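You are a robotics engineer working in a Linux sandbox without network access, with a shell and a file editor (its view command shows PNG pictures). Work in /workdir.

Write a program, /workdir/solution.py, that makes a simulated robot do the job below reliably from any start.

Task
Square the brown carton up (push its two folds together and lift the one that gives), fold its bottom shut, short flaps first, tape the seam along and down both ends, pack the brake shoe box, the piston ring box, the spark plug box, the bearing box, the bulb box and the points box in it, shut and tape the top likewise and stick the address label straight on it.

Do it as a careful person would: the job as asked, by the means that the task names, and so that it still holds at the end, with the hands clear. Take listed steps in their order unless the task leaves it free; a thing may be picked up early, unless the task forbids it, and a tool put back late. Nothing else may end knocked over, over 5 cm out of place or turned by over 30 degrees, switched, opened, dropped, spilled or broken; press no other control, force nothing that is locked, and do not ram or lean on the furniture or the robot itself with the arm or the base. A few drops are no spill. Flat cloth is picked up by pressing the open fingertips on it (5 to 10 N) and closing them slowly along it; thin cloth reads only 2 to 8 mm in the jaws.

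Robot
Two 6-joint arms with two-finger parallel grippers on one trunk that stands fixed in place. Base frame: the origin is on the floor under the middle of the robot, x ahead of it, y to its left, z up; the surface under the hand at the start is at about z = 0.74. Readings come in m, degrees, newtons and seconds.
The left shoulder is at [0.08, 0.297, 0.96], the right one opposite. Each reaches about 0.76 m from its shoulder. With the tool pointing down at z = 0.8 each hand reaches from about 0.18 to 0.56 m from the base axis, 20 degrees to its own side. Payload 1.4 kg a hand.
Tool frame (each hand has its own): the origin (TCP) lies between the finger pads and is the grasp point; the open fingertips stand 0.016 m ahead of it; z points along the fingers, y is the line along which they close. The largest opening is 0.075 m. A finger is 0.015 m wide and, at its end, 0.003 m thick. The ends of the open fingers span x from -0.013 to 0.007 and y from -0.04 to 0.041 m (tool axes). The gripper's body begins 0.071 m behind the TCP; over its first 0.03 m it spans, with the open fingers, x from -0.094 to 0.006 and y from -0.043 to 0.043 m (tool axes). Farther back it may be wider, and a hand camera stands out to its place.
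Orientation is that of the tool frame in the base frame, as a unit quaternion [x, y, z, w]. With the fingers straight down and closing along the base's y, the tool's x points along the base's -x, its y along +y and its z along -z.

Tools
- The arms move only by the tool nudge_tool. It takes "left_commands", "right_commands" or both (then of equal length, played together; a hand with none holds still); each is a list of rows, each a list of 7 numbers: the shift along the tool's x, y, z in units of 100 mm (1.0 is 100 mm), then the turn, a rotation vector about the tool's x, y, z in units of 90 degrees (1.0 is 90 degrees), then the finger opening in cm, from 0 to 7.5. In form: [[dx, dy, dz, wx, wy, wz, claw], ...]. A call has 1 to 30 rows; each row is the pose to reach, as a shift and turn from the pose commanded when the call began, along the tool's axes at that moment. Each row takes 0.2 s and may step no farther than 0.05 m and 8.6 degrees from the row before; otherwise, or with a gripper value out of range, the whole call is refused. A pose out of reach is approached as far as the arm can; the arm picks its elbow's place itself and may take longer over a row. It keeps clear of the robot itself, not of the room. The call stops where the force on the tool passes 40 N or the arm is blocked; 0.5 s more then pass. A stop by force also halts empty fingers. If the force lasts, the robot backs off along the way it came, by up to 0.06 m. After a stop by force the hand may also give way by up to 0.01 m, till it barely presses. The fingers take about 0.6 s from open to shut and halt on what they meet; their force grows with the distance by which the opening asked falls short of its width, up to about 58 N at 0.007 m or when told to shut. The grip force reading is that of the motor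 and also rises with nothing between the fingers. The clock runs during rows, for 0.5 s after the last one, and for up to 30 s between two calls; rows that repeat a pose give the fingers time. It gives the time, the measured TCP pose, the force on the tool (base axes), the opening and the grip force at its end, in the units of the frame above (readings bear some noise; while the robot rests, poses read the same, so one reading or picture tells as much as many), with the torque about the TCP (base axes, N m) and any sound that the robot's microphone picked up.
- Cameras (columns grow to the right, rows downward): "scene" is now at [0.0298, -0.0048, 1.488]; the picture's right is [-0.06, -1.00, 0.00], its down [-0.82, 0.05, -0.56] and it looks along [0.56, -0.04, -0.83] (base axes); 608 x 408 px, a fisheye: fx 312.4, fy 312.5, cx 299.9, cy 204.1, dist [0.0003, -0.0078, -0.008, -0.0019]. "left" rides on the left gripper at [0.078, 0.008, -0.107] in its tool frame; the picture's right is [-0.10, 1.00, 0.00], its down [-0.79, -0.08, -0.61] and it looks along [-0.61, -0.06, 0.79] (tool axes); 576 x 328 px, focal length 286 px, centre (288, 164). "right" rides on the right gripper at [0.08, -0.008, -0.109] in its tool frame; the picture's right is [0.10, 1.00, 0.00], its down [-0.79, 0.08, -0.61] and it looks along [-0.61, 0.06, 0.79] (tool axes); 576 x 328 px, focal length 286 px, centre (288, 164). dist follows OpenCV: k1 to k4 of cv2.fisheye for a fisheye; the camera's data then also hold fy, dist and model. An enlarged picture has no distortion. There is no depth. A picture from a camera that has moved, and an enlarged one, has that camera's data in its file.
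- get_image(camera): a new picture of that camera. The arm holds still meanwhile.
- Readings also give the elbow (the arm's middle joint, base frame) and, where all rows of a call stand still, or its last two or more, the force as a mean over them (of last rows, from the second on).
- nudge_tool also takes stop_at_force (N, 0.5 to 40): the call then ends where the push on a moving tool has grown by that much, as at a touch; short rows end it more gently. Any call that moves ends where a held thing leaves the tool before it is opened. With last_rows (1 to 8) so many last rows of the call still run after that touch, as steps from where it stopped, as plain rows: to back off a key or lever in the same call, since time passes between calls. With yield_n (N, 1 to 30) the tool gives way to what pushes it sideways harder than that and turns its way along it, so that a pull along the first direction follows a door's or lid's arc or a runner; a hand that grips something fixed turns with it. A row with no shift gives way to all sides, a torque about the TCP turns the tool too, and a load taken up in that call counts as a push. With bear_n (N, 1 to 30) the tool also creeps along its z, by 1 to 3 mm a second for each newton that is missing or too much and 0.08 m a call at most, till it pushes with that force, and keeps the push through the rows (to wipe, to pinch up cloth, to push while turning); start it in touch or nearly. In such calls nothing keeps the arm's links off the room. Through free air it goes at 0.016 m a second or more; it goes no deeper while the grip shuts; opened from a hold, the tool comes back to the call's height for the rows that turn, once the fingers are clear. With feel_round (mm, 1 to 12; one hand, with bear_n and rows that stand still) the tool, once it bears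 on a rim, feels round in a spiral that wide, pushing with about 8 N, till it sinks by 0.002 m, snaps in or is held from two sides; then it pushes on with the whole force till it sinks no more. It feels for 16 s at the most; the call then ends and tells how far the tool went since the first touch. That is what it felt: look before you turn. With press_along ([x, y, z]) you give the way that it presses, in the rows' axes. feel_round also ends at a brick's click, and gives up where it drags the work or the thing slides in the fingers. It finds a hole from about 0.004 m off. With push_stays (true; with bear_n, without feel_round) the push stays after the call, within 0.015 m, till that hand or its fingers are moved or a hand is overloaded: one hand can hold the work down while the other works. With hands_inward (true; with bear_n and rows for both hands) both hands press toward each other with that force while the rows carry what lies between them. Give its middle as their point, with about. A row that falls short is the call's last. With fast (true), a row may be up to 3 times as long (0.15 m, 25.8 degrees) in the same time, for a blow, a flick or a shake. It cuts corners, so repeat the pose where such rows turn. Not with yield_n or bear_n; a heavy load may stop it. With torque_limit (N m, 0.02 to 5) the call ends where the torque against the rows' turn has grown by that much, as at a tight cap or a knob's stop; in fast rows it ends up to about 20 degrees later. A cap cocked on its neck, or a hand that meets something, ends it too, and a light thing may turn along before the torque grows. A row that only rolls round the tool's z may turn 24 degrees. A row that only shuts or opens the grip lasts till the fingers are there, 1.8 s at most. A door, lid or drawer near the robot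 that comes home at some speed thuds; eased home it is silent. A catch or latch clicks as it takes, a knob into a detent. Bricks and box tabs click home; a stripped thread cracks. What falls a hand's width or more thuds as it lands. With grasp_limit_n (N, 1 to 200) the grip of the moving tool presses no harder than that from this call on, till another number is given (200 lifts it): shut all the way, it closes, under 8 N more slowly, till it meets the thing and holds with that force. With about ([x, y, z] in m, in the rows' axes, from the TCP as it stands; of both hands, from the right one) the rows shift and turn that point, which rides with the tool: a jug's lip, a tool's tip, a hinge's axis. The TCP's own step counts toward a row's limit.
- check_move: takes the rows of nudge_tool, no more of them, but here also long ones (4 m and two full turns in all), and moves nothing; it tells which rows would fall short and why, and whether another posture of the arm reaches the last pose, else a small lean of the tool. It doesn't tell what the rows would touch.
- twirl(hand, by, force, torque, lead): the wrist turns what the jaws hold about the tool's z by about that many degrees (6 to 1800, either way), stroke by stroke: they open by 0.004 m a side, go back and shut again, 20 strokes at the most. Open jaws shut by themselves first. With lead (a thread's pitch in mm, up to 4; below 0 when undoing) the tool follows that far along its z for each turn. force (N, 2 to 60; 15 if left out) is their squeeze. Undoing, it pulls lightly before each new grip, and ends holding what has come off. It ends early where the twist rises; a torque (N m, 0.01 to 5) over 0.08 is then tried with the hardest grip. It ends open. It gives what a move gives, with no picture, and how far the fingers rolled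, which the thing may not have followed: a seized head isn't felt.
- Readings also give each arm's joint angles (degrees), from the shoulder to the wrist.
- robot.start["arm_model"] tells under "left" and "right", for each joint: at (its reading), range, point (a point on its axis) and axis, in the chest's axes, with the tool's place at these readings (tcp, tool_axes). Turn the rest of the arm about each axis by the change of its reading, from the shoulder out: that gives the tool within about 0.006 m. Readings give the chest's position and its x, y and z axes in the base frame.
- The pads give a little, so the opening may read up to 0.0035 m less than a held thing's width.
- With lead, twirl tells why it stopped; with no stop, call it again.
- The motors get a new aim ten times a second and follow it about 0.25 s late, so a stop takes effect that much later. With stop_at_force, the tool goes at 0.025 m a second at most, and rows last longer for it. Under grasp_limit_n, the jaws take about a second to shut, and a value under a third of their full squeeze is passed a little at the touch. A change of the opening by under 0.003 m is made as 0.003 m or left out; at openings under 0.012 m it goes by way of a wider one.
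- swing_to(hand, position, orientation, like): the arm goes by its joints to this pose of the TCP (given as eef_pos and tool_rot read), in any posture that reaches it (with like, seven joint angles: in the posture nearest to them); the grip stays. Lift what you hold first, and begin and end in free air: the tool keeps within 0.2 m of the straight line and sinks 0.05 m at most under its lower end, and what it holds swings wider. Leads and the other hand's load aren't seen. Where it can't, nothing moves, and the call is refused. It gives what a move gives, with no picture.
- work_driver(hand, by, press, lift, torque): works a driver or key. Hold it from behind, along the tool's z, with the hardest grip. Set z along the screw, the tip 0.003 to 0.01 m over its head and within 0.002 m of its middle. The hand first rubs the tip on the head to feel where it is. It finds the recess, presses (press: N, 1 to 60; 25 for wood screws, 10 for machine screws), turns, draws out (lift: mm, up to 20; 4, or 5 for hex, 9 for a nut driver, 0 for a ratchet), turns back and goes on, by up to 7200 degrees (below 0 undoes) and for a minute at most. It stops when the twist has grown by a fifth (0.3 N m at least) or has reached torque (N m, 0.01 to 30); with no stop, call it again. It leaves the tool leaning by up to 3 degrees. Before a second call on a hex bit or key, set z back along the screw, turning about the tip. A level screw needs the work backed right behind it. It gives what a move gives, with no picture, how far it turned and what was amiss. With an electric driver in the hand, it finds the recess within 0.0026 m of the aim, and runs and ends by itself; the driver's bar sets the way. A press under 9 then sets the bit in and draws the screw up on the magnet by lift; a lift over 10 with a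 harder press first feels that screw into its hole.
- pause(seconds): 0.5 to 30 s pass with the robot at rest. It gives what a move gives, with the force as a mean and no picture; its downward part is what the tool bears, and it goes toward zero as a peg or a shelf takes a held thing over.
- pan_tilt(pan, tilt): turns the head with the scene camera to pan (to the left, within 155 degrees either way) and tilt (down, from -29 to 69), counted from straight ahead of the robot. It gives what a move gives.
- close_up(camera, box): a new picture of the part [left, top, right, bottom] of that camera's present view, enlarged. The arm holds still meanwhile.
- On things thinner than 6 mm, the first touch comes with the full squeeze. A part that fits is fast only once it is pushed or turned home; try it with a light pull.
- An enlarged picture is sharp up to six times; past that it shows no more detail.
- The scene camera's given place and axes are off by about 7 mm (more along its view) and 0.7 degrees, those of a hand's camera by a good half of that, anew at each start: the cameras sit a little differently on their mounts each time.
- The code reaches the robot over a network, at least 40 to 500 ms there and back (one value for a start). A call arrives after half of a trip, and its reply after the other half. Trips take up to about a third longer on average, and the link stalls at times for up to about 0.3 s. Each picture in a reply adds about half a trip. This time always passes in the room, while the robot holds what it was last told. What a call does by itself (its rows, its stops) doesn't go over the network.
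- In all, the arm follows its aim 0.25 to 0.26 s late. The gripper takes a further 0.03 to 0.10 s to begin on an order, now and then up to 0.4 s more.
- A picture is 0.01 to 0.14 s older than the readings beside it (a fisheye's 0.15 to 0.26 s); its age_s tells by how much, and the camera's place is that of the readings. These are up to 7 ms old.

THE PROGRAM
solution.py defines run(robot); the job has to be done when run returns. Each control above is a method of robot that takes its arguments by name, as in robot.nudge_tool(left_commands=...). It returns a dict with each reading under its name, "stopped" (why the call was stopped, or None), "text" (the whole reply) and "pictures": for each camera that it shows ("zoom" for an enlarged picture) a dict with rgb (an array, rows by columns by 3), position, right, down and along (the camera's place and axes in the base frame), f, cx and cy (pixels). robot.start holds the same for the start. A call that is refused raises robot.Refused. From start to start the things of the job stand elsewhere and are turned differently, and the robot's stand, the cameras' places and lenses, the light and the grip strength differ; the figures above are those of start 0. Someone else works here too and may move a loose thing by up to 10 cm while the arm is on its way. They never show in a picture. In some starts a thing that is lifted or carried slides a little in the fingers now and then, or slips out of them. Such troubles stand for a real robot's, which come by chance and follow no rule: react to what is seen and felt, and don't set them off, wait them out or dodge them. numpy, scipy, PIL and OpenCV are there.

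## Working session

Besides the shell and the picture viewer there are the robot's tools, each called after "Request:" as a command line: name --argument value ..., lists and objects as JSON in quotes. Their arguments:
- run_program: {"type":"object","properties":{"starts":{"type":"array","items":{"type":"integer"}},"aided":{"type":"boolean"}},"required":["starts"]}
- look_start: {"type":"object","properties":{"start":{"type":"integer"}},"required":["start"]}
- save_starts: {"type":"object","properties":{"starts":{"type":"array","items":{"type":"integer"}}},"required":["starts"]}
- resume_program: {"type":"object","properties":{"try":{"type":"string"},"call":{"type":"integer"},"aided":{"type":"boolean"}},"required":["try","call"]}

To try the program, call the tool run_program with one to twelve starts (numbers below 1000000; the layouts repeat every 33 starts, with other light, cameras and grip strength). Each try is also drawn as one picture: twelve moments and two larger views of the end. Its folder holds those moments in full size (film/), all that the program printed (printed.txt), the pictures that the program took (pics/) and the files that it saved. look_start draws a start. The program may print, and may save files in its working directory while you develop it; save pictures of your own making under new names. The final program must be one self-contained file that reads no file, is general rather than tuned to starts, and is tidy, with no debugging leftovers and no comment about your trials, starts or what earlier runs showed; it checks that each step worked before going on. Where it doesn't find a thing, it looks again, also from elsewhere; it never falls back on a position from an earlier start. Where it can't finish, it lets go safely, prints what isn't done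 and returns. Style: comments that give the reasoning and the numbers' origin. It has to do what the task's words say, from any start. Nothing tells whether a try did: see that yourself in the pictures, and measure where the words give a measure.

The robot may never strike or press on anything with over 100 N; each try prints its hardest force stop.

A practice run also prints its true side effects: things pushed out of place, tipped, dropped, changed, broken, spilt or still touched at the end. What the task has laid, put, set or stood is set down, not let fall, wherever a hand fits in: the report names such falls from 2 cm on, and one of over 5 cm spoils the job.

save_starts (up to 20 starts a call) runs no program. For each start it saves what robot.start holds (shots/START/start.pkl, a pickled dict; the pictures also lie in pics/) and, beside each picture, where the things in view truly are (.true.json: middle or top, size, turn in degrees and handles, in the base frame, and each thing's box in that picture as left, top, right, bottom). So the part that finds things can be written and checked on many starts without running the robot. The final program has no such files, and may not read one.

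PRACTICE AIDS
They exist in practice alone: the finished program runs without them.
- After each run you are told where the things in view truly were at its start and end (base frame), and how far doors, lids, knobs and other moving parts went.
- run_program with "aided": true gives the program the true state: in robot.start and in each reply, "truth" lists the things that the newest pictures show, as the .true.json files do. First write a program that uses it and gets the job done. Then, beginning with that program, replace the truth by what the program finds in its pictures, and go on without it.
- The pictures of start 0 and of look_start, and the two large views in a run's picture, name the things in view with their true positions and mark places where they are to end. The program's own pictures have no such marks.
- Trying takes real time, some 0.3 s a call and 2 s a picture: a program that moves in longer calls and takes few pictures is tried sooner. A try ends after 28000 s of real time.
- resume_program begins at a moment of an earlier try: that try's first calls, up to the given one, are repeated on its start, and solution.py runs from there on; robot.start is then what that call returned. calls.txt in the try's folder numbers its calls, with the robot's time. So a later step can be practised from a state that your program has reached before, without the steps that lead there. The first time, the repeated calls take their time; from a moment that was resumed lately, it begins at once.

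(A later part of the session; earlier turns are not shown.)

```bash
cd /workdir; git init -q src 2>/dev/null; (cd src; git add -A; git -c user.name=a -c user.email=a@b commit -qm "ctx14 start" ); awk '/^def lift_fold/{f=1} /^def pinches/{f=0} f' runs/083_start2/solution.py; T=1 W=190 dev/l 083_start2 | awk '/> lift_fold/{f=1} f' | grep -v "carton" | head -36
```

```text
def lift_fold(bench, seconds):
    """Push the two folds together and lift the right one, on until the carton leans over as far
    as its creases go. They spring back by about 45 degrees; the longer they are held, the less."""
    rig, tube = bench.rig, bench.carton

    def move(stages, **options):
        paths = zip(*(fold_hands(tube, *stage) for stage in stages))
        rig.move(dict(zip(bench.arms, map(list, paths))), **options)

    def pushing(angle):
        """Never aimed above the left fold, or the light carton would tip up."""
        angles = (10, 38, 55, 90, 110, 135)
        return (angle, np.interp(angle, angles, (9, 9, 7, 3, 1.5, 0)),
                np.interp(angle, angles, (2, 3.5, 4.5, 6, 6.5, 7)))

    flat = tube.rise < 8
    start = 2 if flat else tube.rise
    outside = (start, 0, 0, 0.012, 0.002 if flat else None)
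    bench.approach({arm: goal.moved(0.05 * Z)
                    for arm, goal in zip(bench.arms, fold_hands(tube, *outside))})
    move([outside], step=0.012)
    if flat:
        start_fold(bench, move)
        start = 45
    bench.right.trim = np.zeros(3)
    move([pushing(angle) for angle in np.linspace(start, 110, 9)], step=0.008, hold=1)
    for arm in bench.arms:  # only past upright does the push from above go the right way
        arm.correct([tube.axes[:, 1]], gain=1)
    move([pushing(angle) for angle in (110, 110, 110, 118, 126, 135)], step=0.008)
    rig.pause(seconds)
    back = [fold_hands(tube, angle, gap=gap)[1].moved(gap * Z)
            for angle, gap in ((135, 0), (120, 0.005), (100, 0.015), (75, 0.025), (75, 0.06))]
    rig.move({bench.right: back}, step=0.012)
    bench.carton = replace(tube, rise=88)
    bench.rest()
    bench.see_carton(bench.carton, tube)


def square(bench):
    bench.see_carton()
    for _ in range(3):
        if bench.carton.rise < 8 and shifted(bench.carton, squaring_place(bench), 0.015, 6):
            drag_flat(bench, squaring_place(bench))
    for seconds in (3, 8, 20):
        if bench.carton.rise < 85:
            lift_fold(bench, seconds)
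    if bench.carton.rise < 85:
        raise Trouble("the carton is not square")


168 286.6 > lift_fold
170 292.7 l [0.476 0.186 0.789] e[2 2 2] r1 r [0.479 -0.175 0.813] e[1 -1 2] r1 o75.1 | T[0.476 0.062 0.742] y0 t0 
171 293.7 l [0.475 0.185 0.787] e[1 0 0] r1 r [0.479 -0.174 0.813] e[1 0 2] r1 o75.1 | T[0.476 0.062 0.742] y0 t0 
172 294.8 l [0.474 0.185 0.786] e[0 0 -1] r1 r [0.479 -0.174 0.813] e[1 0 2] r1 o75.1 | T[0.476 0.062 0.742] y0 t0 
173 295.9 l [0.473 0.185 0.786] e[0 0 -1] r1 r [0.479 -0.174 0.811] e[1 0 0] r1 o75.1 | T[0.476 0.062 0.742] y0 t0 
175 297.8 l [0.474 0.185 0.743] e[1 0 6] r1 r [0.481 -0.173 0.763] e[2 1 2] r1 o75.1 | T[0.476 0.062 0.742] y0 t0 
175 297.8 > start_fold
176 299.8 l [0.475 0.187 0.743] e[1 -4 6] r1 r [0.48 -0.173 0.748] e[2 1 10] r1 o75.1 | T[0.476 0.062 0.742] y0 t0 
177 301.3 l [0.475 0.184 0.743] e[1 3 6] r1 r [0.476 -0.169 0.75] e[-2 1 -8] r1 o75.1 | T[0.476 0.062 0.742] y0 t0 
178 302.9 l [0.476 0.173 0.743] e[2 4 6] r1 F3 r [0.475 -0.156 0.753] e[-4 3 -5] r1 F3 o75.1 | T[0.478 0.065 0.742] y0 t0 
179 304.3 l [0.476 0.176 0.743] e[2 -4 6] r1 r [0.475 -0.164 0.753] e[-3 5 -4] r0 o75.1 | T[0.478 0.064 0.742] y0 t0 
180 306.0 l [0.477 0.172 0.743] e[3 3 6] r1 F3 r [0.474 -0.157 0.754] e[-5 1 -4] r1 F3 o75.1 | T[0.478 0.064 0.742] y0 t0 
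181 307.2 l [0.477 0.175 0.743] e[3 -6 6] r1 r [0.474 -0.163 0.754] e[-5 7 -4] r1 o75.1 | T[0.478 0.063 0.742] y0 t0 
182 308.9 l [0.477 0.172 0.743] e[3 2 6] r1 F3 r [0.473 -0.158 0.754] e[-5 1 -4] r1 F3 o75.1 | T[0.478 0.063 0.742] y0 t0 
183 310.1 l [0.477 0.175 0.743] e[3 -6 6] r1 r [0.472 -0.163 0.754] e[-7 6 -4] r1 o75.1 | T[0.479 0.063 0.742] y0 t0 
184 311.8 l [0.477 0.171 0.743] e[3 1 6] r1 F3 r [0.471 -0.159 0.755] e[-7 0 -3] r1 F3 o75.1 | T[0.479 0.063 0.742] y0 t0 
185 313.0 l [0.477 0.175 0.743] e[3 -6 6] r2 r [0.472 -0.164 0.756] e[-6 5 -2] r1 o75.1 | T[0.479 0.062 0.742] y0 t0 
186 314.7 l [0.477 0.17 0.745] e[2 0 8] r2 F3 r [0.472 -0.159 0.757] e[-7 -1 -1] r1 F3 o75.1 | T[0.479 0.062 0.742] y0 t0 
187 316.6 l [0.476 0.167 0.745] e[2 -4 8] r2 F13 r [0.473 -0.155 0.758] e[-6 4 0] r1 F13 o75.1 | T[0.479 0.062 0.742] y0 t0 
188 320.8 l [0.477 0.168 0.745] e[3 -3 8] r2 F10 r [0.471 -0.145 0.838] e[-7 -17 -6] r4 F10 o75.1 | T[0.479 0.065 0.767] y-1 t13 
189 323.9 l [0.477 0.17 0.744] e[3 -3 7] r2 F3 r [0.476 -0.159 0.768] e[-2 2 11] r1 F3 o75.1 | T[0.48 0.062 0.746] y0 t2 
190 324.9 l [0.476 0.174 0.743] e[2 -6 6] r2 r [0.476 -0.166 0.764] e[-3 3 8] r1 o75.1 | T[0.48 0.061 0.742] y0 t0 
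191 326.6 l [0.473 0.158 0.744] e[-1 -11 7] r2 F3 r [0.475 -0.142 0.769] e[-3 16 13] r3 F3 o75.1 | T[0.48 0.048 0.742] y1 t0 
192 327.8 l [0.474 0.169 0.743] e[0 -12 6] r2 r [0.48 -0.161 0.761] e[1 9 5] r1 o75.1 | T[0.479 0.048 0.743] y1 t0 
193 329.5 l [0.473 0.159 0.744] e[-1 -11 7] r2 F3 r [0.477 -0.145 0.762] e[-1 13 6] r3 F3 o75.1 | T[0.48 0.049 0.743] y1 t1 
194 330.7 l [0.473 0.168 0.743] e[-1 -13 6] r2 r [0.479 -0.16 0.758] e[1 9 2] r1 o75.1 | T[0.48 0.048 0.746] y1 t2 
195 332.4 l [0.473 0.161 0.743] e[-1 -8 6] r2 F3 r [0.476 -0.144 0.759] e[-2 14 3] r2 F3 o75.1 | T[0.481 0.054 0.746] y0 t2 
196 333.7 l [0.473 0.166 0.743] e[0 -15 6] r2 r [0.48 -0.155 0.758] e[1 14 2] r2 o74.8 | T[0.48 0.048 0.746] y1 t2 
197 335.3 l [0.473 0.161 0.743] e[-1 -9 6] r2 F3 r [0.48 -0.143 0.759] e[1 15 3] r3 F3 o75.1 | T[0.48 0.051 0.746] y1 t2 
198 336.6 l [0.473 0.167 0.743] e[-1 -14 6] r2 r [0.483 -0.154 0.758] e[5 15 2] r2 o74.8 | T[0.48 0.044 0.746] y2 t2 
199 338.2 l [0.473 0.162 0.743] e[-1 -8 6] r2 F3 r [0.481 -0.146 0.759] e[3 12 3] r3 F3 o75.1 | T[0.48 0.047 0.746] y1 t2 
200 339.5 l [0.473 0.167 0.743] e[-1 -14 6] r2 r [0.482 -0.151 0.759] e[3 19 -1] r3 o74.8 | T[0.48 0.047 0.746] y1 t2 
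201 341.1 l [0.473 0.159 0.743] e[-1 -11 6] r2 F3 r [0.481 -0.146 0.759] e[3 13 0] r3 F3 o75.1 | T[0.48 0.047 0.746] y1 t2 
201 341.1 PRINT the fold does not give; trying again
202 342.0 l [0.473 0.159 0.744] e[0 0 0] r0 r [0.481 -0.147 0.76] e[0 -1 1] r0 o75.1 | T[0.48 0.047 0.746] y1 t2 
203 343.5 l [0.468 0.17 0.769] e[-5 -3 -9] r1 | T[0.48 0.047 0.746] y1 t2 bash: git: command not found
bash: git: command not found
```

```bash
cd /workdir; mkdir -p old/src14a; cp src/* old/src14a/; awk '/^def fold_hands/{f=1} /^def lift_fold/{f=0} f' runs/083_start2/solution.py; for s in 3 7 10; do echo "-- $s"; T=1 W=190 dev/l 083_start$s | awk '/> start_fold/{f=1} f' | grep -v "carton" | head -12 | sed 's/ o7[0-9.]*//'; done
```

```text
def fold_hands(tube, angle, inward=0, down=0, gap=0.0, depth=None):
    """Both hands on the folds of a carton that has risen so far, pushing so.

    The left fingertips stand on the table at the left fold, until the wall above them leans out.
    The open right hand hooks the right fold: the outer pad lies against it, and the inner finger
    on the top wall. Or else the outer finger reaches only to a depth below the top.
    """
    away = np.interp(angle, (110, 135), (0, 1))
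    foot = Goal(tube.at(0, LONG + gap + 0.1 * away, TABLE - 0.003 + 0.055 * away),
                tube.axes @ rot(X, -np.interp(angle, (45, 100), (42, 58))) @ DOWN, 0,
                -inward * tube.axes[:, 1])
    lean = np.interp(angle, (40, 90), (15, 25))
    axes = tube.axes @ rot(X, lean) @ DOWN
    depth = WIDE * sin(lean) if depth is None else depth
    under = depth * min(sin(lean) / cos(lean), cos(angle) / sin(angle))
    outer = tube.at(0, under - gap - LONG - FOLD * cos(angle),
                    TABLE + 2 * CARD + FOLD * sin(angle) - depth)
    return foot, Goal(outer + WIDE / 2 * axes[:, 1], axes, WIDE, tube.axes @ vec(0, inward, -down))


def start_fold(bench, move):
    """Open the flat carton to 38 degrees. It is a straight strut that gives only to a push in
    line with its creases: on the upper layer of the right fold, 9 to 12.5 mm above the table."""
    right = bench.right

    def span():
        return norm(bench.left.tip - (right.tip - WIDE / 2 * right.axes[:, 1]))

    move([(2, 0, 0, 0.018, 0.025)], step=0.005, hold=2)  # the finger feels for the table
    table = 0.025 - (right.tip[2] - right.aim.tip[2])
    for depth in table - vec(0.0095, 0.008, 0.011):
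        for _ in range(5):  # the hand's height changes as it moves in, so it is trimmed there
            move([(2, 0, 0, 0.008, depth)], step=0.008, hold=1)
            move([(2, 3, 0, -0.003, depth)], step=0.005, hold=2)
            if right.correct([Z]) < 0.0012:
                break
        if span() < 2 * LONG + FOLD - 0.02:  # the finger has slid over the fold
            continue
        move([(2, 13, 0, -0.002, depth)], hold=2)
        flat = span()
        stages = [(a, f, f * 0.4 * sin(a - 2), -0.002, depth) for a, f in ((12, 13), (25, 12), (38, 10))]
        move(stages, step=0.006, hold=1)
        if span() < flat - 0.005:  # by 12 mm if it has opened, not at all if it has only tipped
            return
        move(stages[1::-1] + [(2, 3, 0, 0, depth)], step=0.01)
    raise Trouble("the fold does not give")


-- 3
180 345.9 > start_fold
181 348.1 l [0.428 0.133 0.744] e[2 -5 7] r1 r [0.427 -0.227 0.749] e[1 0 11] r1 | T[0.427 0.01 0.742] y1 t0 
182 349.7 l [0.429 0.126 0.745] e[3 -2 8] r1 r [0.422 -0.223 0.75] e[-4 -1 -8] r1 | T[0.427 0.01 0.742] y1 t0 
183 351.7 l [0.43 0.12 0.745] e[3 2 8] r1 F3 r [0.421 -0.212 0.751] e[-6 -2 -7] r1 F3 | T[0.431 0.009 0.742] y0 t0 
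184 353.0 l [0.431 0.123 0.744] e[4 -6 7] r1 r [0.419 -0.218 0.754] e[-8 3 -4] r1 | T[0.431 0.009 0.742] y0 t0 
185 354.8 l [0.43 0.119 0.745] e[4 1 8] r1 F3 r [0.419 -0.214 0.754] e[-7 -3 -4] r1 F3 | T[0.432 0.008 0.742] y0 t0 
186 356.1 l [0.432 0.122 0.744] e[5 -7 7] r2 r [0.42 -0.218 0.756] e[-7 4 -2] r1 | T[0.432 0.008 0.742] y0 t0 
187 357.9 l [0.43 0.119 0.745] e[3 1 8] r1 F3 r [0.421 -0.214 0.757] e[-6 -3 -1] r1 F3 | T[0.432 0.008 0.742] y-1 t0 
188 359.9 l [0.43 0.116 0.746] e[3 -2 9] r2 F13 r [0.421 -0.211 0.758] e[-6 1 0] r1 F13 | T[0.433 0.008 0.742] y-1 t0 
189 364.3 l [0.43 0.116 0.745] e[3 -2 8] r2 F10 r [0.42 -0.181 0.844] e[-7 0 0] r2 F10 | T[0.432 0.007 0.742] y-1 t0 
190 370.5 l [0.432 0.12 0.746] e[5 -1 9] r1 F2 r [0.431 -0.007 0.896] e[4 22 24] r6 F7 | T[0.433 0.007 0.744] y-1 t1 
191 375.1 l [0.419 0.214 0.784] e[-8 -6 -8] r1 r [0.429 0.002 0.868] e[2 -3 30] r4 F7 | T[0.431 -0.026 0.742] y0 t0 
-- 7
137 241.0 > start_fold
138 243.1 l [0.473 0.192 0.743] e[0 -4 6] r1 r [0.489 -0.167 0.751] e[3 1 13] r1 | T[0.475 0.068 0.742] y3 t0 
139 244.7 l [0.474 0.188 0.743] e[1 2 6] r1 r [0.488 -0.167 0.752] e[3 -3 -8] r1 | T[0.475 0.068 0.742] y3 t0 
140 246.4 l [0.476 0.182 0.744] e[2 6 7] r1 F3 r [0.483 -0.148 0.756] e[-2 5 -5] r1 F3 | T[0.475 0.073 0.742] y3 t0 
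141 247.8 l [0.476 0.184 0.743] e[2 -2 6] r1 r [0.482 -0.156 0.755] e[-3 8 -5] r0 | T[0.475 0.072 0.742] y3 t0 
142 249.6 l [0.476 0.181 0.744] e[2 6 7] r1 F3 r [0.483 -0.15 0.758] e[-2 4 -2] r1 F3 | T[0.476 0.072 0.742] y3 t0 
143 250.9 l [0.476 0.184 0.743] e[3 -2 6] r1 r [0.483 -0.157 0.758] e[-3 7 -3] r0 | T[0.476 0.072 0.742] y3 t0 
144 252.7 l [0.476 0.18 0.744] e[2 5 7] r1 F3 r [0.482 -0.152 0.759] e[-3 2 -1] r1 F3 | T[0.476 0.07 0.742] y3 t0 
145 254.1 l [0.476 0.183 0.744] e[2 -4 7] r1 r [0.484 -0.158 0.759] e[-2 7 -2] r0 | T[0.476 0.07 0.742] y3 t0 
146 255.9 l [0.476 0.179 0.744] e[3 4 7] r1 F3 r [0.484 -0.152 0.76] e[-2 2 -1] r1 F3 | T[0.476 0.07 0.742] y3 t0 
147 257.8 l [0.476 0.176 0.745] e[2 0 8] r1 F13 r [0.483 -0.148 0.761] e[-2 7 0] r1 F13 | T[0.477 0.07 0.742] y3 t0 
148 262.2 l [0.475 0.176 0.744] e[2 0 7] r1 F10 r [0.479 -0.117 0.849] e[-5 6 2] r1 F10 | T[0.476 0.069 0.742] y2 t0 
-- 10
143 229.7 > start_fold
144 231.7 l [0.447 0.268 0.742] e[2 -3 5] r1 r [0.44 -0.092 0.752] e[1 2 14] r1 | T[0.44 0.144 0.742] y-1 t0 
145 233.3 l [0.448 0.265 0.742] e[3 4 5] r1 r [0.436 -0.09 0.757] e[-3 1 -5] r0 | T[0.44 0.144 0.742] y-1 t0 
146 235.0 l [0.448 0.256 0.743] e[3 7 6] r1 F3 r [0.438 -0.073 0.763] e[-1 6 2] r1 F3 | T[0.439 0.146 0.742] y0 t0 
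147 236.2 l [0.447 0.26 0.742] e[3 -1 5] r1 r [0.44 -0.082 0.761] e[2 8 0] r1 | T[0.439 0.146 0.742] y0 t0 
148 237.8 l [0.448 0.254 0.743] e[3 4 6] r1 F3 r [0.439 -0.075 0.762] e[0 4 1] r1 F3 | T[0.439 0.143 0.742] y0 t0 
149 239.6 l [0.448 0.251 0.743] e[3 0 6] r1 F13 r [0.44 -0.072 0.763] e[1 9 1] r1 F13 | T[0.439 0.143 0.742] y0 t0 
150 243.9 l [0.448 0.249 0.743] e[4 -2 6] r1 F10 r [0.436 -0.051 0.838] e[-4 -2 -10] r1 F10 | T[0.436 0.141 0.742] y-1 t0 
151 250.1 l [0.446 0.252 0.743] e[2 -1 6] r0 F2 r [0.447 0.127 0.905] e[5 24 33] r7 F7 | T[0.437 0.14 0.743] y0 t1 
152 254.6 l [0.445 0.348 0.786] e[-1 -5 -6] r2 r [0.446 0.129 0.875] e[3 -9 37] r3 F7 | T[0.436 0.095 0.742] y1 t0 
154 263.4 r [0.437 -0.037 0.931] e[-2 -10 -7] r1 | T[0.436 0.061 0.742] y1 t0 
156 268.1 END real 417
```

```bash
cd /workdir; for s in 2 3 6 7 10 11 12 13; do echo "-- $s"; T=1 W=190 dev/l 083_start$s | awk '/> start_fold/{getline; print; next} /F13|F10/{print}' | sed 's/ o7[0-9.]*//; s/^[0-9]* [0-9.]* //; s/ r[0-9]//g; s/\[0\.[0-9]* /[/g'; done; for s in 38 40; do echo "-- $s"; T=1 W=150 dev/l 084_start$s | awk '/===== 2/{f=1} f' | grep "carton\|>\|=====\|PRINT" | head -24; done
```

```text
-- 2
l [0.187 0.743] e[1 -4 6] r [-0.173 0.748] e[2 1 10] | T[0.062 0.742] y0 t0 
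l [0.167 0.745] e[2 -4 8] F13 r [-0.155 0.758] e[-6 4 0] F13 | T[0.062 0.742] y0 t0 
l [0.168 0.745] e[3 -3 8] F10 r [-0.145 0.838] e[-7 -17 -6] F10 | T[0.065 0.767] y-1 t13 
l [0.17 0.743] e[1 -4 6] r [-0.19 0.748] e[2 1 10] | T[0.047 0.742] y0 t0 
l [0.15 0.745] e[1 -5 8] F13 r [-0.172 0.76] e[-5 4 2] F13 | T[0.045 0.742] y-1 t0 
l [0.151 0.745] e[2 -4 8] F10 r [-0.141 0.847] e[-6 3 2] F10 | T[0.044 0.742] y-1 t0 
-- 3
l [0.133 0.744] e[2 -5 7] r [-0.227 0.749] e[1 0 11] | T[0.01 0.742] y1 t0 
l [0.116 0.746] e[3 -2 9] F13 r [-0.211 0.758] e[-6 1 0] F13 | T[0.008 0.742] y-1 t0 
l [0.116 0.745] e[3 -2 8] F10 r [-0.181 0.844] e[-7 0 0] F10 | T[0.007 0.742] y-1 t0 
-- 6
l [0.173 0.743] e[0 -5 6] r [-0.186 0.75] e[1 1 12] | T[0.049 0.742] y2 t0 
l [0.158 0.745] e[4 0 8] F13 r [-0.168 0.759] e[-8 5 0] F13 | T[0.051 0.742] y0 t0 
l [0.156 0.745] e[5 -2 8] F10 r [-0.141 0.844] e[-8 0 -2] F10 | T[0.048 0.742] y0 t0 
-- 7
l [0.192 0.743] e[0 -4 6] r [-0.167 0.751] e[3 1 13] | T[0.068 0.742] y3 t0 
l [0.176 0.745] e[2 0 8] F13 r [-0.148 0.761] e[-2 7 0] F13 | T[0.07 0.742] y3 t0 
l [0.176 0.744] e[2 0 7] F10 r [-0.117 0.849] e[-5 6 2] F10 | T[0.069 0.742] y2 t0 
-- 10
l [0.268 0.742] e[2 -3 5] r [-0.092 0.752] e[1 2 14] | T[0.144 0.742] y-1 t0 
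l [0.251 0.743] e[3 0 6] F13 r [-0.072 0.763] e[1 9 1] F13 | T[0.143 0.742] y0 t0 
l [0.249 0.743] e[4 -2 6] F10 r [-0.051 0.838] e[-4 -2 -10] F10 | T[0.141 0.742] y-1 t0 
-- 11
l [0.227 0.743] e[1 -3 6] r [-0.133 0.752] e[4 2 14] | T[0.102 0.742] y3 t0 
l [0.21 0.745] e[4 -1 8] F13 r [-0.117 0.763] e[-4 4 2] F13 | T[0.103 0.742] y3 t0 
l [0.208 0.744] e[4 -2 7] F10 r [-0.088 0.849] e[-5 1 0] F10 | T[0.1 0.742] y2 t0 
-- 12
l [0.255 0.741] e[-1 -4 4] r [-0.104 0.75] e[1 1 12] | T[0.133 0.742] y0 t0 
l [0.237 0.743] e[1 -2 6] F13 r [-0.088 0.759] e[-6 3 0] F13 | T[0.131 0.742] y0 t0 
l [0.237 0.742] e[2 -2 5] F10 r [-0.06 0.844] e[-6 0 -2] F10 | T[0.13 0.742] y0 t0 
-- 13
l [0.169 0.742] e[1 -5 5] r [-0.19 0.749] e[2 1 11] | T[0.047 0.742] y0 t0 
l [0.153 0.744] e[4 -2 7] F13 r [-0.175 0.759] e[-4 2 1] F13 | T[0.046 0.742] y1 t0 
l [0.153 0.744] e[4 -1 7] F10 r [-0.144 0.845] e[-3 0 1] F10 | T[0.045 0.742] y1 t0 
-- 38
113 204.2 ===== 2 squaring the carton real 293
114 204.2 carton Tube [0.483 0.031 -21.25 2.] T[0.48 0.03 0.742] y-21 t0 
114 204.2 > drag_flat
118 212.8 carton Tube [0.483 0.033 -21.25 1.5] T[0.48 0.03 0.742] y-21 t0 
122 224.5 carton Tube [0.436 0.072 2.75 2.] T[0.432 0.071 0.742] y3 t0 
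122 224.5 > lift_fold
128 234.4 carton Tube [0.436 0.074 2.75 2.] T[0.432 0.071 0.742] y3 t0 
136 254.6 carton Tube [0.428 0.067 3.75 2.5] T[0.426 0.064 0.742] y4 t0 
136 254.6 > lift_fold
142 264.6 carton Tube [0.428 0.068 4. 2.5] T[0.426 0.064 0.742] y4 t0 
150 284.7 carton Tube [0.43 0.07 2.25 2.5] T[0.427 0.067 0.742] y3 t0 
150 284.7 > lift_fold
156 294.7 carton Tube [0.43 0.069 2.25 2.5] T[0.427 0.067 0.742] y3 t0 
166 330.2 carton Tube [0.424 0.034 1.25 2.5] T[0.421 0.032 0.742] y2 t0 
166 330.2 > drag_flat
169 336.6 carton Tube [0.422 0.034 1.75 3.] T[0.421 0.032 0.742] y2 t0 
173 347.9 carton Tube [0.435 0.072 0.5 3.] T[0.432 0.071 0.742] y1 t0 
173 347.9 > lift_fold
176 354.4 carton Tube [0.435 0.074 0.5 3.] T[0.432 0.071 0.742] y1 t0 
186 389.7 carton Tube [0.433 0.071 1.25 88.] T[0.43 0.062 0.742] y1 t0
186 389.7 ===== 3 standing it on its top real 519
187 389.7 carton Tube [0.432 0.072 1.5 88.] T[0.43 0.062 0.742] y1 t0
188 389.7 carton Tube [0.432 0.072 1.5 88.] T[0.43 0.062 0.742] y1 t0
188 389.7 > tumble
-- 40
135 212.4 ===== 2 squaring the carton real 325
136 212.4 carton Tube [0.494 -0.002 -2.5 3.] T[0.491 -0.001 0.742] y-2 t0 
136 212.4 > drag_flat
140 220.0 carton Tube [0.493 -0.003 -2.5 3.] T[0.491 -0.001 0.742] y-2 t0 
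144 231.1 carton Tube [0.469 0.077 0. 3.5] T[0.466 0.076 0.742] y1 t0 
144 231.1 > lift_fold
150 240.3 carton Tube [0.469 0.078 0.25 3.] T[0.466 0.076 0.742] y1 t0 
158 259.0 carton Tube [0.465 0.073 0.5 3.] T[0.463 0.072 0.742] y1 t0 
158 259.0 > lift_fold
161 264.9 carton Tube [0.465 0.073 0. 3.] T[0.463 0.072 0.742] y1 t0 
169 283.6 carton Tube [0.461 0.073 0.5 4.5] T[0.458 0.072 0.742] y1 t0 
169 283.6 > lift_fold
172 289.5 carton Tube [0.461 0.074 0.25 4.5] T[0.458 0.072 0.742] y1 t0 
182 323.3 carton Tube [0.459 0.086 1.5 88.] T[0.457 0.078 0.742] y2 t0
182 323.3 ===== 3 standing it on its top real 469
183 323.3 carton Tube [0.459 0.085 1.5 88.5] T[0.457 0.078 0.742] y2 t0
184 323.3 carton Tube [0.46 0.084 1.25 88.5] T[0.457 0.078 0.742] y2 t0
184 323.3 > tumble
185 323.3 carton Tube [0.46 0.084 1.25 89.] T[0.457 0.078 0.742] y2 t0
188 329.6 carton Tube [0.46 0.084 1.5 89.] T[0.457 0.078 0.742] y2 t0
196 347.5 carton Carton [0.213 0.003 0.5 -0.375 0. 5. -28.75 7.5] T[0.206 0.003 0.791] y0 t56
196 347.5 ===== 4 folding the short bottom flaps real 513
196 347.5 > fold_short_flaps
196 347.5 > slide
```

```bash
cd /workdir; sed -n 125,215p src/h_carton.py; T=1 W=190 dev/l 084_start40 186 196;  T=1 W=190 dev/l 084_start38 188 202
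```

```text
    """Where fingertips touch a wall, so far anticlockwise of its middle, and its outer normal."""
    normal = carton.axes @ SIDES[wall]
    height = TABLE + SHORT if isinstance(carton, Tube) else carton.top - 0.035
    point = carton.centre + normal * ((LONG if wall % 2 else SHORT) + 0.005) + height * Z
    return point + aside * np.cross(Z, normal), normal


def slide(bench, target):
    """Slide and turn the carton to a place, pinched between the fingertips of both hands."""
    rig = bench.rig
    for _ in range(8):
        start = bench.see_carton()
        if not shifted(start, target, 0.016, 5):
            return
        aim = replace(target, yaw=start.yaw + wrap(target.yaw - start.yaw, 180))
        strokes = int(abs(aim.yaw - start.yaw) / 40) + 1
        # Packed, it takes 0.25 N m to turn, more than the fingertips' friction gives. So they
        # then push off the walls' middles, as a couple.
        packed = 1 - len(bench.boxes()) / len(BOXES)
        aside = 0.05 * np.sign(aim.yaw - start.yaw) * (packed > 0.5 and abs(aim.yaw - start.yaw) > 5)
        force = 2 if aside else 5 + 3 * packed
        walls = (LEFT_SIDE, RIGHT_SIDE) if isinstance(start, Tube) else range(4)
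        plans = []
        for share, wall in product(np.array([1, 0.6, 0.3]) / strokes, walls):
            if on_wall(start, wall)[1][1] > 0 and (not plans or max(p[0] for p in plans) < 0.9):
                end = between(start, aim, share)
                sides = {1: wall, -1: (wall + 2) % 4}
                found = {arm.side: pinches(bench, arm, start, end, sides[arm.side], aside)
                         for arm in bench.arms}
                plans.append((min(ease for ease, _ in found.values()), end, sides, found))
        ease, end, sides, found = max(plans, key=lambda plan: plan[0])
        if ease < 0.3:
            raise Trouble("the carton stands where the hands can't take it")

        def goal(side, t, gap, force=0):
            point, normal = on_wall(between(start, end, t), sides[side], aside)
            return Goal(point + gap * normal, rot(Z, t * (end.yaw - start.yaw) / 2) @ found[side][1],
                        0, -force * normal)

        bench.approach({arm: goal(arm.side, 0, 0.025) for arm in bench.arms})
        rig.move(both(bench, goal, [(0, 0)] + [(t, 0, force) for t in np.linspace(0, 1, 5)]),
                 step=0.008, turn=2, hold=1)
        for arm in bench.arms:  # make up for the lag in the ways in which the carton gives
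            normal = on_wall(end, sides[arm.side])[1]
            arm.correct([np.cross(Z, normal), Z] + [normal] * bool(aside), gain=0.6)
        rig.move(both(bench, goal, [(1, 0, force)] * 3 + [(1, 0), (1, 0.03)]), step=0.012)
        bench.carton = end
        bench.rest()
    raise Trouble("the carton does not go to its place")


def middle(carton):
    """The point halfway between the middles of the two short walls."""
    if isinstance(carton, Tube):
        return carton.at(0, -SHORT * cos(carton.rise), TABLE + SHORT + CARD / 2)
    return carton.at(0, 0, -WALL / 2)


def tumble(bench, result):
    """Lift the carton between the fingertips of both hands, by its short walls, turn it a quarter
    turn away from the robot and set it down. A squeeze of over 4 N would fold an open one up."""
    rig, start = bench.rig, bench.see_carton()
    heights = vec(middle(start)[2], middle(result)[2]) - TABLE

    def goal(side, t, gap, force=0, lift=0.0):
        axes = rot(Z, lerp(start.yaw, result.yaw, t))
        height = TABLE + lift + heights @ vec(cos(90 * t), sin(90 * t))  # of its lowest edge: lift
        centre = lerp(middle(start), middle(result), t) * FLAT + height * Z
        # Held high and near, the hands stay above the boxes, and its weight helps the turn.
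        tip = centre + axes @ rot(Y, 90 * t) @ vec(-0.025, side * (LONG + gap), -0.002 * side)
        hand = rot(Y, 50 * t - 45) @ rot(X, -48 * side) @ DOWN @ rot(Z, -20 * side)
        return Goal(tip, axes @ hand, 0, axes @ vec(0, -side * force, force / 8))

    bench.approach({arm: goal(arm.side, 0, 0.03) for arm in bench.arms})
    rig.move(both(bench, goal, [(0, 0.012)]), step=0.008)
    rig.settle(*bench.arms, within=0.002)
    rig.move(both(bench, goal, [(0, 0.003), (0, 0.003, 4)]), step=0.008, hold=2)
    rig.move(both(bench, goal, [(t, 0.003, 4, 0.02) for t in np.linspace(0, 1, 10)]),
             step=0.008, turn=3.5, hold=1)
    for arm in bench.arms:
        arm.correct([X, Z])
    rig.move(both(bench, goal, [(1, 0.003, 4, -0.004)]), step=0.006, hold=2)
    rig.move(both(bench, goal, [(1, 0.003), (1, 0.045, 0, 0.01)]), step=0.012)
    bench.carton = result
    bench.rest()
    if type(bench.see_carton(result, start)) is not type(result):
        raise Trouble("the carton has not turned over")


def stand_on_top(bench):
    """From lying to standing on the edges of its top flaps."""
187 329.6 l [0.433 0.225 0.818] e[1 1 1] r1 r [0.44 -0.06 0.822] e[1 -1 1] r1 | T[0.457 0.078 0.742] y2 t0
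188 329.6 carton Tube [0.46 0.084 1.5 89.] T[0.457 0.078 0.742] y2 t0
189 331.1 l [0.431 0.204 0.817] e[-1 -2 0] r1 r [0.432 -0.042 0.817] e[-6 -1 -3] r0 | T[0.457 0.078 0.742] y2 t0
190 332.1 l [0.431 0.204 0.817] e[-1 -2 0] r1 r [0.437 -0.04 0.822] e[-1 1 1] r1 | T[0.457 0.078 0.742] y2 t0
191 333.9 l [0.433 0.197 0.818] e[0 0 1] r1 F4 r [0.438 -0.032 0.822] e[0 0 1] r0 F4 | T[0.457 0.08 0.742] y1 t0
192 339.8 l [0.424 0.145 0.912] e[-3 2 0] r1 F4 r [0.47 -0.081 0.912] e[0 1 1] r1 F4 | T[0.441 0.028 0.912] y12 t111
193 341.6 l [0.43 0.144 0.893] e[3 2 6] r1 F4 r [0.474 -0.082 0.893] e[3 0 5] r1 F4 | T[0.444 0.025 0.911] y11 t111
194 343.6 l [0.418 0.182 0.895] e[-2 -1 -7] r1 r [0.478 -0.12 0.896] e[0 4 -6] r1 | T[0.206 0.003 0.791] y0 t55
196 347.5 carton Carton [0.213 0.003 0.5 -0.375 0. 5. -28.75 7.5] T[0.206 0.003 0.791] y0 t56
196 347.5 ===== 4 folding the short bottom flaps real 513
196 347.5 > fold_short_flaps
196 347.5 > slide
188 389.7 carton Tube [0.432 0.072 1.5 88.] T[0.43 0.062 0.742] y1 t0
188 389.7 > tumble
189 389.7 carton Tube [0.432 0.072 1.5 88.] T[0.43 0.062 0.742] y1 t0
191 397.2 l [0.404 0.211 0.817] e[0 1 0] r1 r [0.411 -0.073 0.821] e[0 0 1] r1 
192 397.2 carton Tube [0.432 0.071 1.5 88.] T[0.43 0.062 0.742] y1 t0
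193 399.1 l [0.403 0.19 0.818] e[-1 -2 2] r1 r [0.405 -0.056 0.819] e[-6 -1 -2] r0 
194 400.3 l [0.403 0.19 0.817] e[-1 -2 0] r0 r [0.41 -0.054 0.822] e[0 1 2] r1 
195 402.3 l [0.404 0.183 0.817] e[-1 0 1] r1 F4 r [0.409 -0.047 0.82] e[-1 -1 -1] r0 F4 
196 408.3 l [0.386 0.144 0.912] e[-3 2 1] r1 F4 r [0.431 -0.082 0.912] e[-1 1 1] r0 F4 
197 410.2 l [0.388 0.144 0.891] e[0 1 3] r0 F4 r [0.434 -0.082 0.891] e[2 1 4] r0 F4 
198 412.2 l [0.378 0.182 0.894] e[-2 -2 -7] r1 r [0.44 -0.119 0.901] e[1 4 0] r0 
200 416.2 carton Carton [0.372 0.026 8.75 -0.188 -3.75 0. 0. -1.25] T[0.372 0.023 0.866] y9 t90
200 416.2 ===== 4 folding the short bottom flaps real 556
200 416.2 > fold_short_flaps
200 416.2 > slide
201 416.2 carton Carton [0.372 0.026 8.75 -0.375 -3.75 0. 0. -1.25] T[0.372 0.023 0.866] y9 t90
```

```bash
cd /workdir; sed -n 215,236p src/h_carton.py; for r in $(ls -d runs/07[5-9]* runs/08*); do T=1 W=220 dev/l $(basename $r) | awk -v r=$(basename $r) '/> tumble/{f=1; s=r; next} f&&/F4/{n=split($0,a,"|"); if(n>1){split(a[2],b," "); s=s" "b[5]} else s=s" -"} f&&/carton/&&s!=r{print s, "=>", $0; f=0}' | cut -c1-150; done; T=1 W=170 dev/l 084_start38 200 225 | cut -c1-150
```

```text
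    """From lying to standing on the edges of its top flaps."""
    if isinstance(bench.see_carton(), Tube):
        square(bench)
        tumble(bench, Carton(bench.spot, SHORT_FLAPS_YAW, inverted=True))


def lay_down(bench):
    carton = bench.see_carton()
    if isinstance(carton, Carton):
        slide(bench, replace(carton, centre=bench.spot + 0.02 * X, yaw=0))
        tumble(bench, Tube(bench.spot + 0.02 * X, 0, 90, taped=True))


def stand_upright(bench):
    if isinstance(bench.see_carton(), Tube):
        tumble(bench, packing_place(bench))


# ------------------------------------------------------------------------------------------ flaps

# Each hand has to come at its flap from outside; these yaws of the carton leave both the reach.
SHORT_FLAPS_YAW, SEAM_YAW, LABEL_YAW = 10, 66, 105
076_start0 t90 t177 t180 => 522 900.7 carton Tube [0.43 0.032 2.25 90.] T[0.512 0.036 0.895] y2 t180
076_start0 t180 t101 t90 => 538 927.3 carton Carton [0.383 0.078 -1. 2.438 -1.25 0. 0. 0.] T[0.541 0.079 0.792] y-1 t90
082_start1 t0 t88 t90 => 259 567.7 carton Carton [0.407 0.031 9.75 1.875 -1.25 0. 0. 0.] T[0.409 0.029 0.866] y10 t90
082_start1 t90 t174 t180 => 450 1018.6 carton Tube [0.43 0.03 0. 90.] T[0.506 0.03 0.895] y0 t180
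082_start1 t180 t85 t90 => 463 1047.1 carton Carton [0.396 0.078 3. -0.562 -1.25 0. 0. 0.] T[0.552 0.087 0.792] y3 t90
084_start38 - - - => 200 416.2 carton Carton [0.372 0.026 8.75 -0.188 -3.75 0. 0. -1.25] T[0.372 0.023 0.866] y9 t90
084_start40 t0 t111 t111 => 196 347.5 carton Carton [0.213 0.003 0.5 -0.375 0. 5. -28.75 7.5] T[0.206 0.003 0.791] y0 t56
084_start56 t0 t104 t88 => 258 486.5 carton Carton [0.398 0.026 12. -5.812 0. 0. 0. 0.] T[0.398 0.036 0.866] y13 t90
084_start56 t90 t174 t180 => 444 877.1 carton Tube [0.429 0.031 0.25 90.] T[0.507 0.033 0.895] y0 t180
084_start56 t180 t86 t90 => 458 902.2 carton Carton [0.392 0.078 0.25 3.375 -1.25 0. 0. 0.] T[0.546 0.083 0.792] y0 t90
200 416.2 carton Carton [0.372 0.026 8.75 -0.188 -3.75 0. 0. -1.25] T[0.372 0.023 0.866] y9 t90
200 416.2 ===== 4 folding the short bottom flaps real 556
200 416.2 > fold_short_flaps
200 416.2 > slide
201 416.2 carton Carton [0.372 0.026 8.75 -0.375 -3.75 0. 0. -1.25] T[0.372 0.023 0.866] y9 t90
203 424.5 l [0.35 0.167 0.88] e[-1 1 -2] r1 r [0.395 -0.114 0.883] e[0 0 1] r1 | T[0.372 0.023 0.866] y9 t90
204 425.7 l [0.35 0.167 0.88] e[-1 1 -2] r1 r [0.395 -0.114 0.882] e[1 0 0] r1 | T[0.372 0.023 0.866] y9 t90
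205 426.8 l [0.35 0.165 0.881] e[-1 -1 -1] r1 r [0.395 -0.114 0.882] e[1 0 0] r1 | T[0.372 0.023 0.866] y9 t90
206 426.8 carton Carton [0.372 0.026 8.75 -0.375 -3.75 0. 0. -1.25] T[0.372 0.023 0.866] y9 t90
207 431.3 l [0.385 0.142 0.886] e[-5 -3 4] r0 F5 r [0.428 -0.084 0.88] e[-2 0 -2] r1 F5 | T[0.407 0.043 0.866] y12 t90
208 433.7 l [0.384 0.171 0.883] e[0 -3 1] r1 r [0.432 -0.111 0.88] e[-4 4 -2] r1 | T[0.41 0.042 0.866] y10 t90
210 438.9 carton Carton [0.414 0.03 10. -12.562 -1.25 0. 0. -1.25] T[0.41 0.042 0.866] y10 t90
212 446.4 l [0.372 0.164 0.964] e[0 0 0] r1 r [0.421 -0.111 0.963] e[1 0 -1] r1 | T[0.41 0.042 0.866] y10 t90
213 446.4 carton Carton [0.414 0.03 9.75 -12. -1.25 0. 0. -1.25] T[0.41 0.042 0.866] y10 t90
214 452.8 l [0.38 0.107 0.908] e[-2 -1 45] r4 F5 r [0.425 -0.057 0.911] e[14 -2 48] r6 F5 | T[0.3 0.069 0.866] y58 t90 btf=8-4
216 461.8 l [0.371 0.156 0.988] e[-2 -2 -9] r1 r [0.417 -0.101 0.991] e[-2 3 -6] r1 | T[0.311 0.064 0.866] y52 t90 btf=9
218 465.2 carton Carton [0.333 0.048 51. -23.438 8.75 2.5 1.25 -2.5] T[0.311 0.064 0.866] y52 t90 btf=9
218 465.2 PRINT a short flap has not stayed down; trying again
219 468.4 l [0.486 0.408 1.127] e[0 -1 0] r0 r [0.496 -0.299 1.126] e[0 0 -1] r0 | T[0.311 0.064 0.866] y52 t90 btf=9
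221 470.9 ===== 4 folding the short bottom flaps real 625
221 470.9 > fold_short_flaps
221 470.9 > slide
222 470.9 carton Carton [0.333 0.048 51.5 -23.438 10. 5. 2.5 -3.75] T[0.311 0.064 0.866] y52 t90 btf=9
225 481.3 l [0.402 0.132 0.882] e[2 0 0] r1 r [0.268 -0.035 0.882] e[0 0 0] r0 | T[0.311 0.064 0.866] y52 t90
```

```bash
cd /workdir; sed -n 236,328p src/h_carton.py; awk '$1>=184 && $1<=218' runs/084_start38/log.txt | grep -o "^[0-9]* \|rw=[0-9]*" | tr '\n' ' '; ls runs/084_start38/o2[01]*
```

```text
SHORT_FLAPS_YAW, SEAM_YAW, LABEL_YAW = 10, 66, 105


def on_flap(carton, side, angle, radius, axes, force=0):
    """Shut fingers on the outer face of a flap, that far from its hinge, pressing on it."""
    hinge, flap = carton.flap(side, angle)
    return Goal(hinge + flap @ vec(CARD, 0, radius), axes, 0, -force * flap[:, 0])


def fold_short_flaps(bench):
    """Both at once, so that the pushes cancel. Held at 154 degrees, they spring back to level."""
    slide(bench, replace(bench.carton, centre=bench.spot, yaw=SHORT_FLAPS_YAW))
    rig, carton = bench.rig, bench.carton

    def goal(side, angle, force=0, away=0):
        # The fingers point straight at the flap: if they slid along it, the carton would fold up
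        # between them. The hands come upright, and keep to the near side, to dip between the
        # long flaps.
        lean = np.interp(angle, (15, 60, 100, 150), (72, 36, 18, 2))
        tilt = np.interp(angle, (0, 100), (10, 8) if side > 0 else (20, 14))
        axes = carton.axes @ rot(Y, -tilt) @ rot(X, -side * lean) @ DOWN
        pose = on_flap(carton, LEFT_SIDE if side > 0 else RIGHT_SIDE, angle, 0.058, axes, force)
        return pose.moved(carton.axes @ vec(-0.018, 0.06 * side * away, 0.04 * away))

    bench.approach({arm: goal(arm.side, -25) for arm in bench.arms})
    rig.move(both(bench, goal, [(-5,)] + [(a, 5) for a in np.linspace(5, 154, 10)]), step=0.012)
    rig.pause(4)
    rig.move(both(bench, goal, [(a,) for a in np.linspace(150, 45, 6)] + [(45, 0, 1)]))
    bench.carton = replace(carton, flaps=vec(0, 90, 0, 90))
    bench.rest()
    if bench.see_carton(bench.carton, carton).flaps[1::2].min() < 55:
        raise Trouble("a short flap has not stayed down")


def break_long_flaps(bench):
    """Start the stiff creases of the long flaps with open jaws: one finger bears on the wall at
    the hinge while the other levers the flap over. The two hands push against each other."""
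    rig, carton = bench.rig, bench.carton

    def goal(side, angle, out, above, force=0):
        normal = carton.axes[:, 0] * side
        across = Z * cos(angle) - normal * sin(angle)  # from the lower finger to the upper one
        pointing = -Z * sin(angle) - normal * cos(angle)
        # The hands come in askew, and the left one upside down, to stay within their joints.
        swing, roll = (34, -5) if side > 0 else (15, 1)
        across = rot(pointing, roll) @ across
        lower = carton.at(side * (SHORT + 0.003 + out), 0, above)
        return Goal(lower + 0.039 * across, frame(rot(across, swing) @ pointing, -side * across),
                    WIDE, -force * normal)

    bench.approach({arm: goal(arm.side, 38, 0.075, 0) for arm in bench.arms})
    for stage in ((38, 0.052, -0.004), (38, 0.04, -0.004, 4), (38, 0.02, -0.004, 7),
                  (38, 0, -0.004, 10), (52, 0, -0.015, 7), (62, 0, -0.015, 6)):
        rig.move(both(bench, goal, [stage]), step=0.008, turn=3)
        for arm in bench.arms:
            arm.correct([Z])
    rig.pause(2.5)
    rig.move(both(bench, goal, [(52, 0, -0.015), (40, 0.01, 0), (38, 0.075, 0.02)]), step=0.015, turn=4)
    bench.carton = replace(carton, flaps=vec(35, 90, 35, 90))


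def press_long_flaps(bench):
    """Press both long flaps level for a while; they then rest about half shut."""
    rig, carton = bench.rig, bench.carton

    def goal(side, angle, force=0, away=0):
        first, last = ((-76, 52, -117), (-75, 49, -92)) if side > 0 else ((83, 44, 124), (86, 47, 86))
        axes = rot(Z, carton.yaw - SEAM_YAW) @ tilted(*lerp(first, last, angle / 90))
        pose = on_flap(carton, FAR_SIDE if side > 0 else NEAR_SIDE, angle, 0.05, axes, force)
        return pose.moved(away * (side * carton.axes[:, 0] + 0.4 * Z))

    bench.approach({arm: goal(arm.side, 15, 0, 0.03) for arm in bench.arms})
    rig.move(both(bench, goal, [(a, np.interp(a, (20, 50, 90), (0, 4, 7)))
                                for a in np.linspace(20, 90, 7)]), step=0.012)
    rig.pause(3.5)
    rig.move(both(bench, goal, [(80,), (60,), (40,), (40, 0, 0.07)]))
    bench.carton = replace(carton, flaps=vec(45, 90, 45, 90))


def fold_long_flaps(bench):
    slide(bench, replace(bench.carton, centre=bench.spot, yaw=SEAM_YAW))
    if bench.carton.flaps[::2].min() < 22:
        break_long_flaps(bench)
        bench.rest()
        if bench.see_carton().flaps[::2].min() < 15:
            raise Trouble("a long flap has not given way")
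    press_long_flaps(bench)
    bench.rest()
    # The open hand that is to hold them down spans flaps that are shut by 32 degrees or more.
    if bench.see_carton().flaps[::2].min() < 35:
        raise Trouble("a long flap has sprung back")


184  186  rw=91 186  187  rw=91 188  rw=91 188  189  rw=91 191  192  rw=91 193  194  195  196  197  198  200  rw=90 200  200  200  201  rw=90 203  rw=90 204  rw=90 205  rw=90 206  rw=90 207  rw=77 208  rw=77 210  rw=77 212  rw=77 213  rw=77 214  rw=64 216  rw=68 218  rw=68 218  runs/084_start38/o200_carton.jpg
runs/084_start38/o201_carton.jpg
runs/084_start38/o206_carton.jpg
runs/084_start38/o210_carton.jpg
runs/084_start38/o213_carton.jpg
runs/084_start38/o218_carton.jpg
```

```bash
cd /workdir; awk '/^class Carton/{f=1} /^class Gun/{f=0} f' src/d_things.py; grep -n "def shifted" -A8 src/*.py | cut -d- -f3-; awk '/def fingertip/{f=1} f{print; if(/return/ && n++>=2) exit}' src/e_eyes.py; dev/l 084_start35 | grep "tip\|card\|carton" | head -24
```

```text
class Carton:
    """The carton standing: inverted, on the edges of its top flaps, or upright on its bottom."""

    centre: np.ndarray  # at z = 0
    yaw: float
    inverted: bool
    flaps: np.ndarray = field(default_factory=lambda: np.zeros(4))  # by side: 0 open, 90 shut
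    skew: float = 0.0  # degrees out of square
    taped: bool = False  # its upper end is shut for good
    scales = (0.006, 0.006, 4, 3, 20, 20, 20, 20)

    @property
    def axes(self):
        return rot(Z, self.yaw)

    @property
    def top(self):
        """The height of the long flaps' hinges."""
        return TABLE + WALL + (FLAP + 0.001 if self.inverted else 0.002)

    def at(self, across, along, above):
        return self.centre + self.axes @ vec(across, along, self.top + above)

    def numbers(self):
        return np.r_[self.centre[:2], self.yaw, self.skew, self.flaps]

    def having(self, p):
        return replace(self, centre=vec(p[0], p[1], 0), yaw=p[2], skew=p[3],
                       flaps=self.flaps if self.taped else np.clip(p[4:], -60, 90))

    def flap(self, side, angle):
        """The middle of a flap's hinge, and as axes its outer normal, hinge and way to its edge."""
        out = self.axes @ SIDES[side]
        along = np.cross(Z, out)
        hinge = self.at(*SIDES[side, :2] * (SHORT, LONG), -CARD * (side % 2))
        return hinge, rot(along, -angle) @ np.column_stack([out, along, Z])

    def blocks(self):
        height = (self.top - TABLE) / 2
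        blocks = [Block(self.at(0, 0, -height), self.axes, vec(SHORT, LONG, height))]
        for side, angle in enumerate(self.flaps):
            hinge, axes = self.flap(side, angle)
            half = vec(CARD / 4, (SHORT if side % 2 else LONG) - 0.002, FLAP / 2)
            blocks.append(Block(hinge + axes[:, 2] * FLAP / 2, axes, half))
        return blocks

    def parts(self):
        shear = np.outer(self.axes[:, 0], self.axes[:, 1]) * sin(self.skew)
        corners = [block.corners() for block in self.blocks()]
        return [points + (points - self.centre) @ shear for points in corners]


@dataclass
src/d_things.py:158:def shifted(before, now, distance=0.012, angle=6, period=180):
    """Whether a thing has left its place by more than two sightings of it differ."""
    return (norm((now.centre - before.centre)[:2]) > distance
            or abs(wrap(yaw_of(now) - yaw_of(before), period)) > angle)


def wall_at(y):
    return Block(vec(0.5, y - 0.2, 1), np.eye(3), vec(1, 0.2, 1))

    def fingertip(self, arm):
        """The shut fingertips against the table or the carton: a view and their pixel, or None."""
        view = self.view(arm.tip, 0.13, shrink=1)
        grey = np.clip((0.2 - view.chroma.sum(-1)) / 0.1, -1, 1)  # wood has 0.35, the fingers 0
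        shift, wedge = np.zeros(2), FINGERS @ arm.axes.T

        def tip(p):
            return arm.tip + view.axes[:, :2] @ p

        for radius in (0.035, 0.022, 0.022):
            weights = grey * view.cover(np.r_[tip(shift), 0][None], radius)
            shift, score = view.fit(weights, lambda p: [tip(p) + wedge], shift, (0.004, 0.004))
        seen = weights.clip(0).sum()
        return (view, view.project(tip(shift))) if score > 0.9 * seen > 0 else None

    def carton(self, guesses, others=()):
        """The carton, as whichever of the guesses explains the picture best once fitted to it."""
        for size in (0.56, 0.9):
            view = self.view(guesses[0].blocks()[0].centre + 0.02 * Z, size)
            view.hidden |= (view.draw(others) > 0) | view.mask(*BRIGHT_COLOURS)  # tape, boxes
            if guesses[0].taped:  # it may bear the label
                view.hidden |= view.mask("grey") & (view.draw(guesses[0].parts()) > 0)
            card = view.mask("card") & ~view.hidden
            # What the card encloses is its dark inside, the boxes in it or the label.
            view.hidden |= (view.glare | binary_fill_holes(binary_closing(card, iterations=2))) & ~card
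            weights = np.where(view.hidden, 0, 2.0 * card - 1)
            patches = view.patches(card, 0.0035)
            if not patches:
                continue

            def fitted(guess, rank):
                prior = np.r_[0, 0, 0, 2e-4, [3e-4] * 4][:len(guess.scales)]
                p, score = view.fit(weights, lambda p: guess.having(p).parts(), guess.numbers(),
                                    guess.scales, prior)
                shape = view.draw(guess.having(p).parts())
                area = sum(len(patch) for patch in patches
                           if len(patch) > 0.2 * shape.sum()
                           or shape[patch[:, 1], patch[:, 0]].mean() > 0.3)
                quality = score / max(area, (weights * shape).clip(0).sum(), 1)
                return quality - 0.008 * rank, guess.having(p)  # a near tie goes to the likelier
 6 5.0 carton Tube [0.491 -0.028 2.25 4.] T[0.47 -0.02 0.742] y3 t0 
 21 23.3 tip left [0.42 0.139 0.741] None
 26 34.4 tip left [0.397 0.238 0.74] None
 31 45.2 tip left [0.418 0.116 0.749] None
 35 55.3 tip left [0.402 -0.005 0.84] None
 37 61.3 tip left [0.395 -0.118 0.862] [-6.5 -17.2]
 39 65.2 tip left [0.327 -0.034 0.979] [-2.2 -11.]
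 44 79.2 tip right [0.42 -0.341 0.74] [4.5 -18.5]
 49 89.0 tip right [0.419 -0.34 0.745] [4. -16.5]
 52 97.5 tip right [0.408 -0.177 0.84] None
 54 103.0 tip right [0.393 -0.055 0.857] [13. -16.5]
 56 107.0 tip right [0.329 -0.11 0.978] None
 57 110.9 PRINT the fingertips were not seen often enough; trying again
 64 115.8 carton Tube [0.491 -0.028 2. 4.] T[0.47 -0.02 0.742] y3 t0 
 79 133.5 tip left [0.42 0.139 0.742] None
 84 145.4 tip left [0.398 0.24 0.74] None
 89 157.3 tip left [0.42 0.12 0.749] None
 92 166.4 tip left [0.407 -0.001 0.841] None
 94 172.0 tip left [0.394 -0.117 0.862] [-6.5 -17.2]
 96 175.9 tip left [0.326 -0.031 0.977] [-2.5 -11.7]
101 189.8 tip right [0.42 -0.341 0.74] [4.7 -18.]
106 199.8 tip right [0.419 -0.344 0.745] [4.5 -16.3]
109 206.7 tip right [0.406 -0.174 0.843] None
111 212.4 tip right [0.393 -0.055 0.857] None
```

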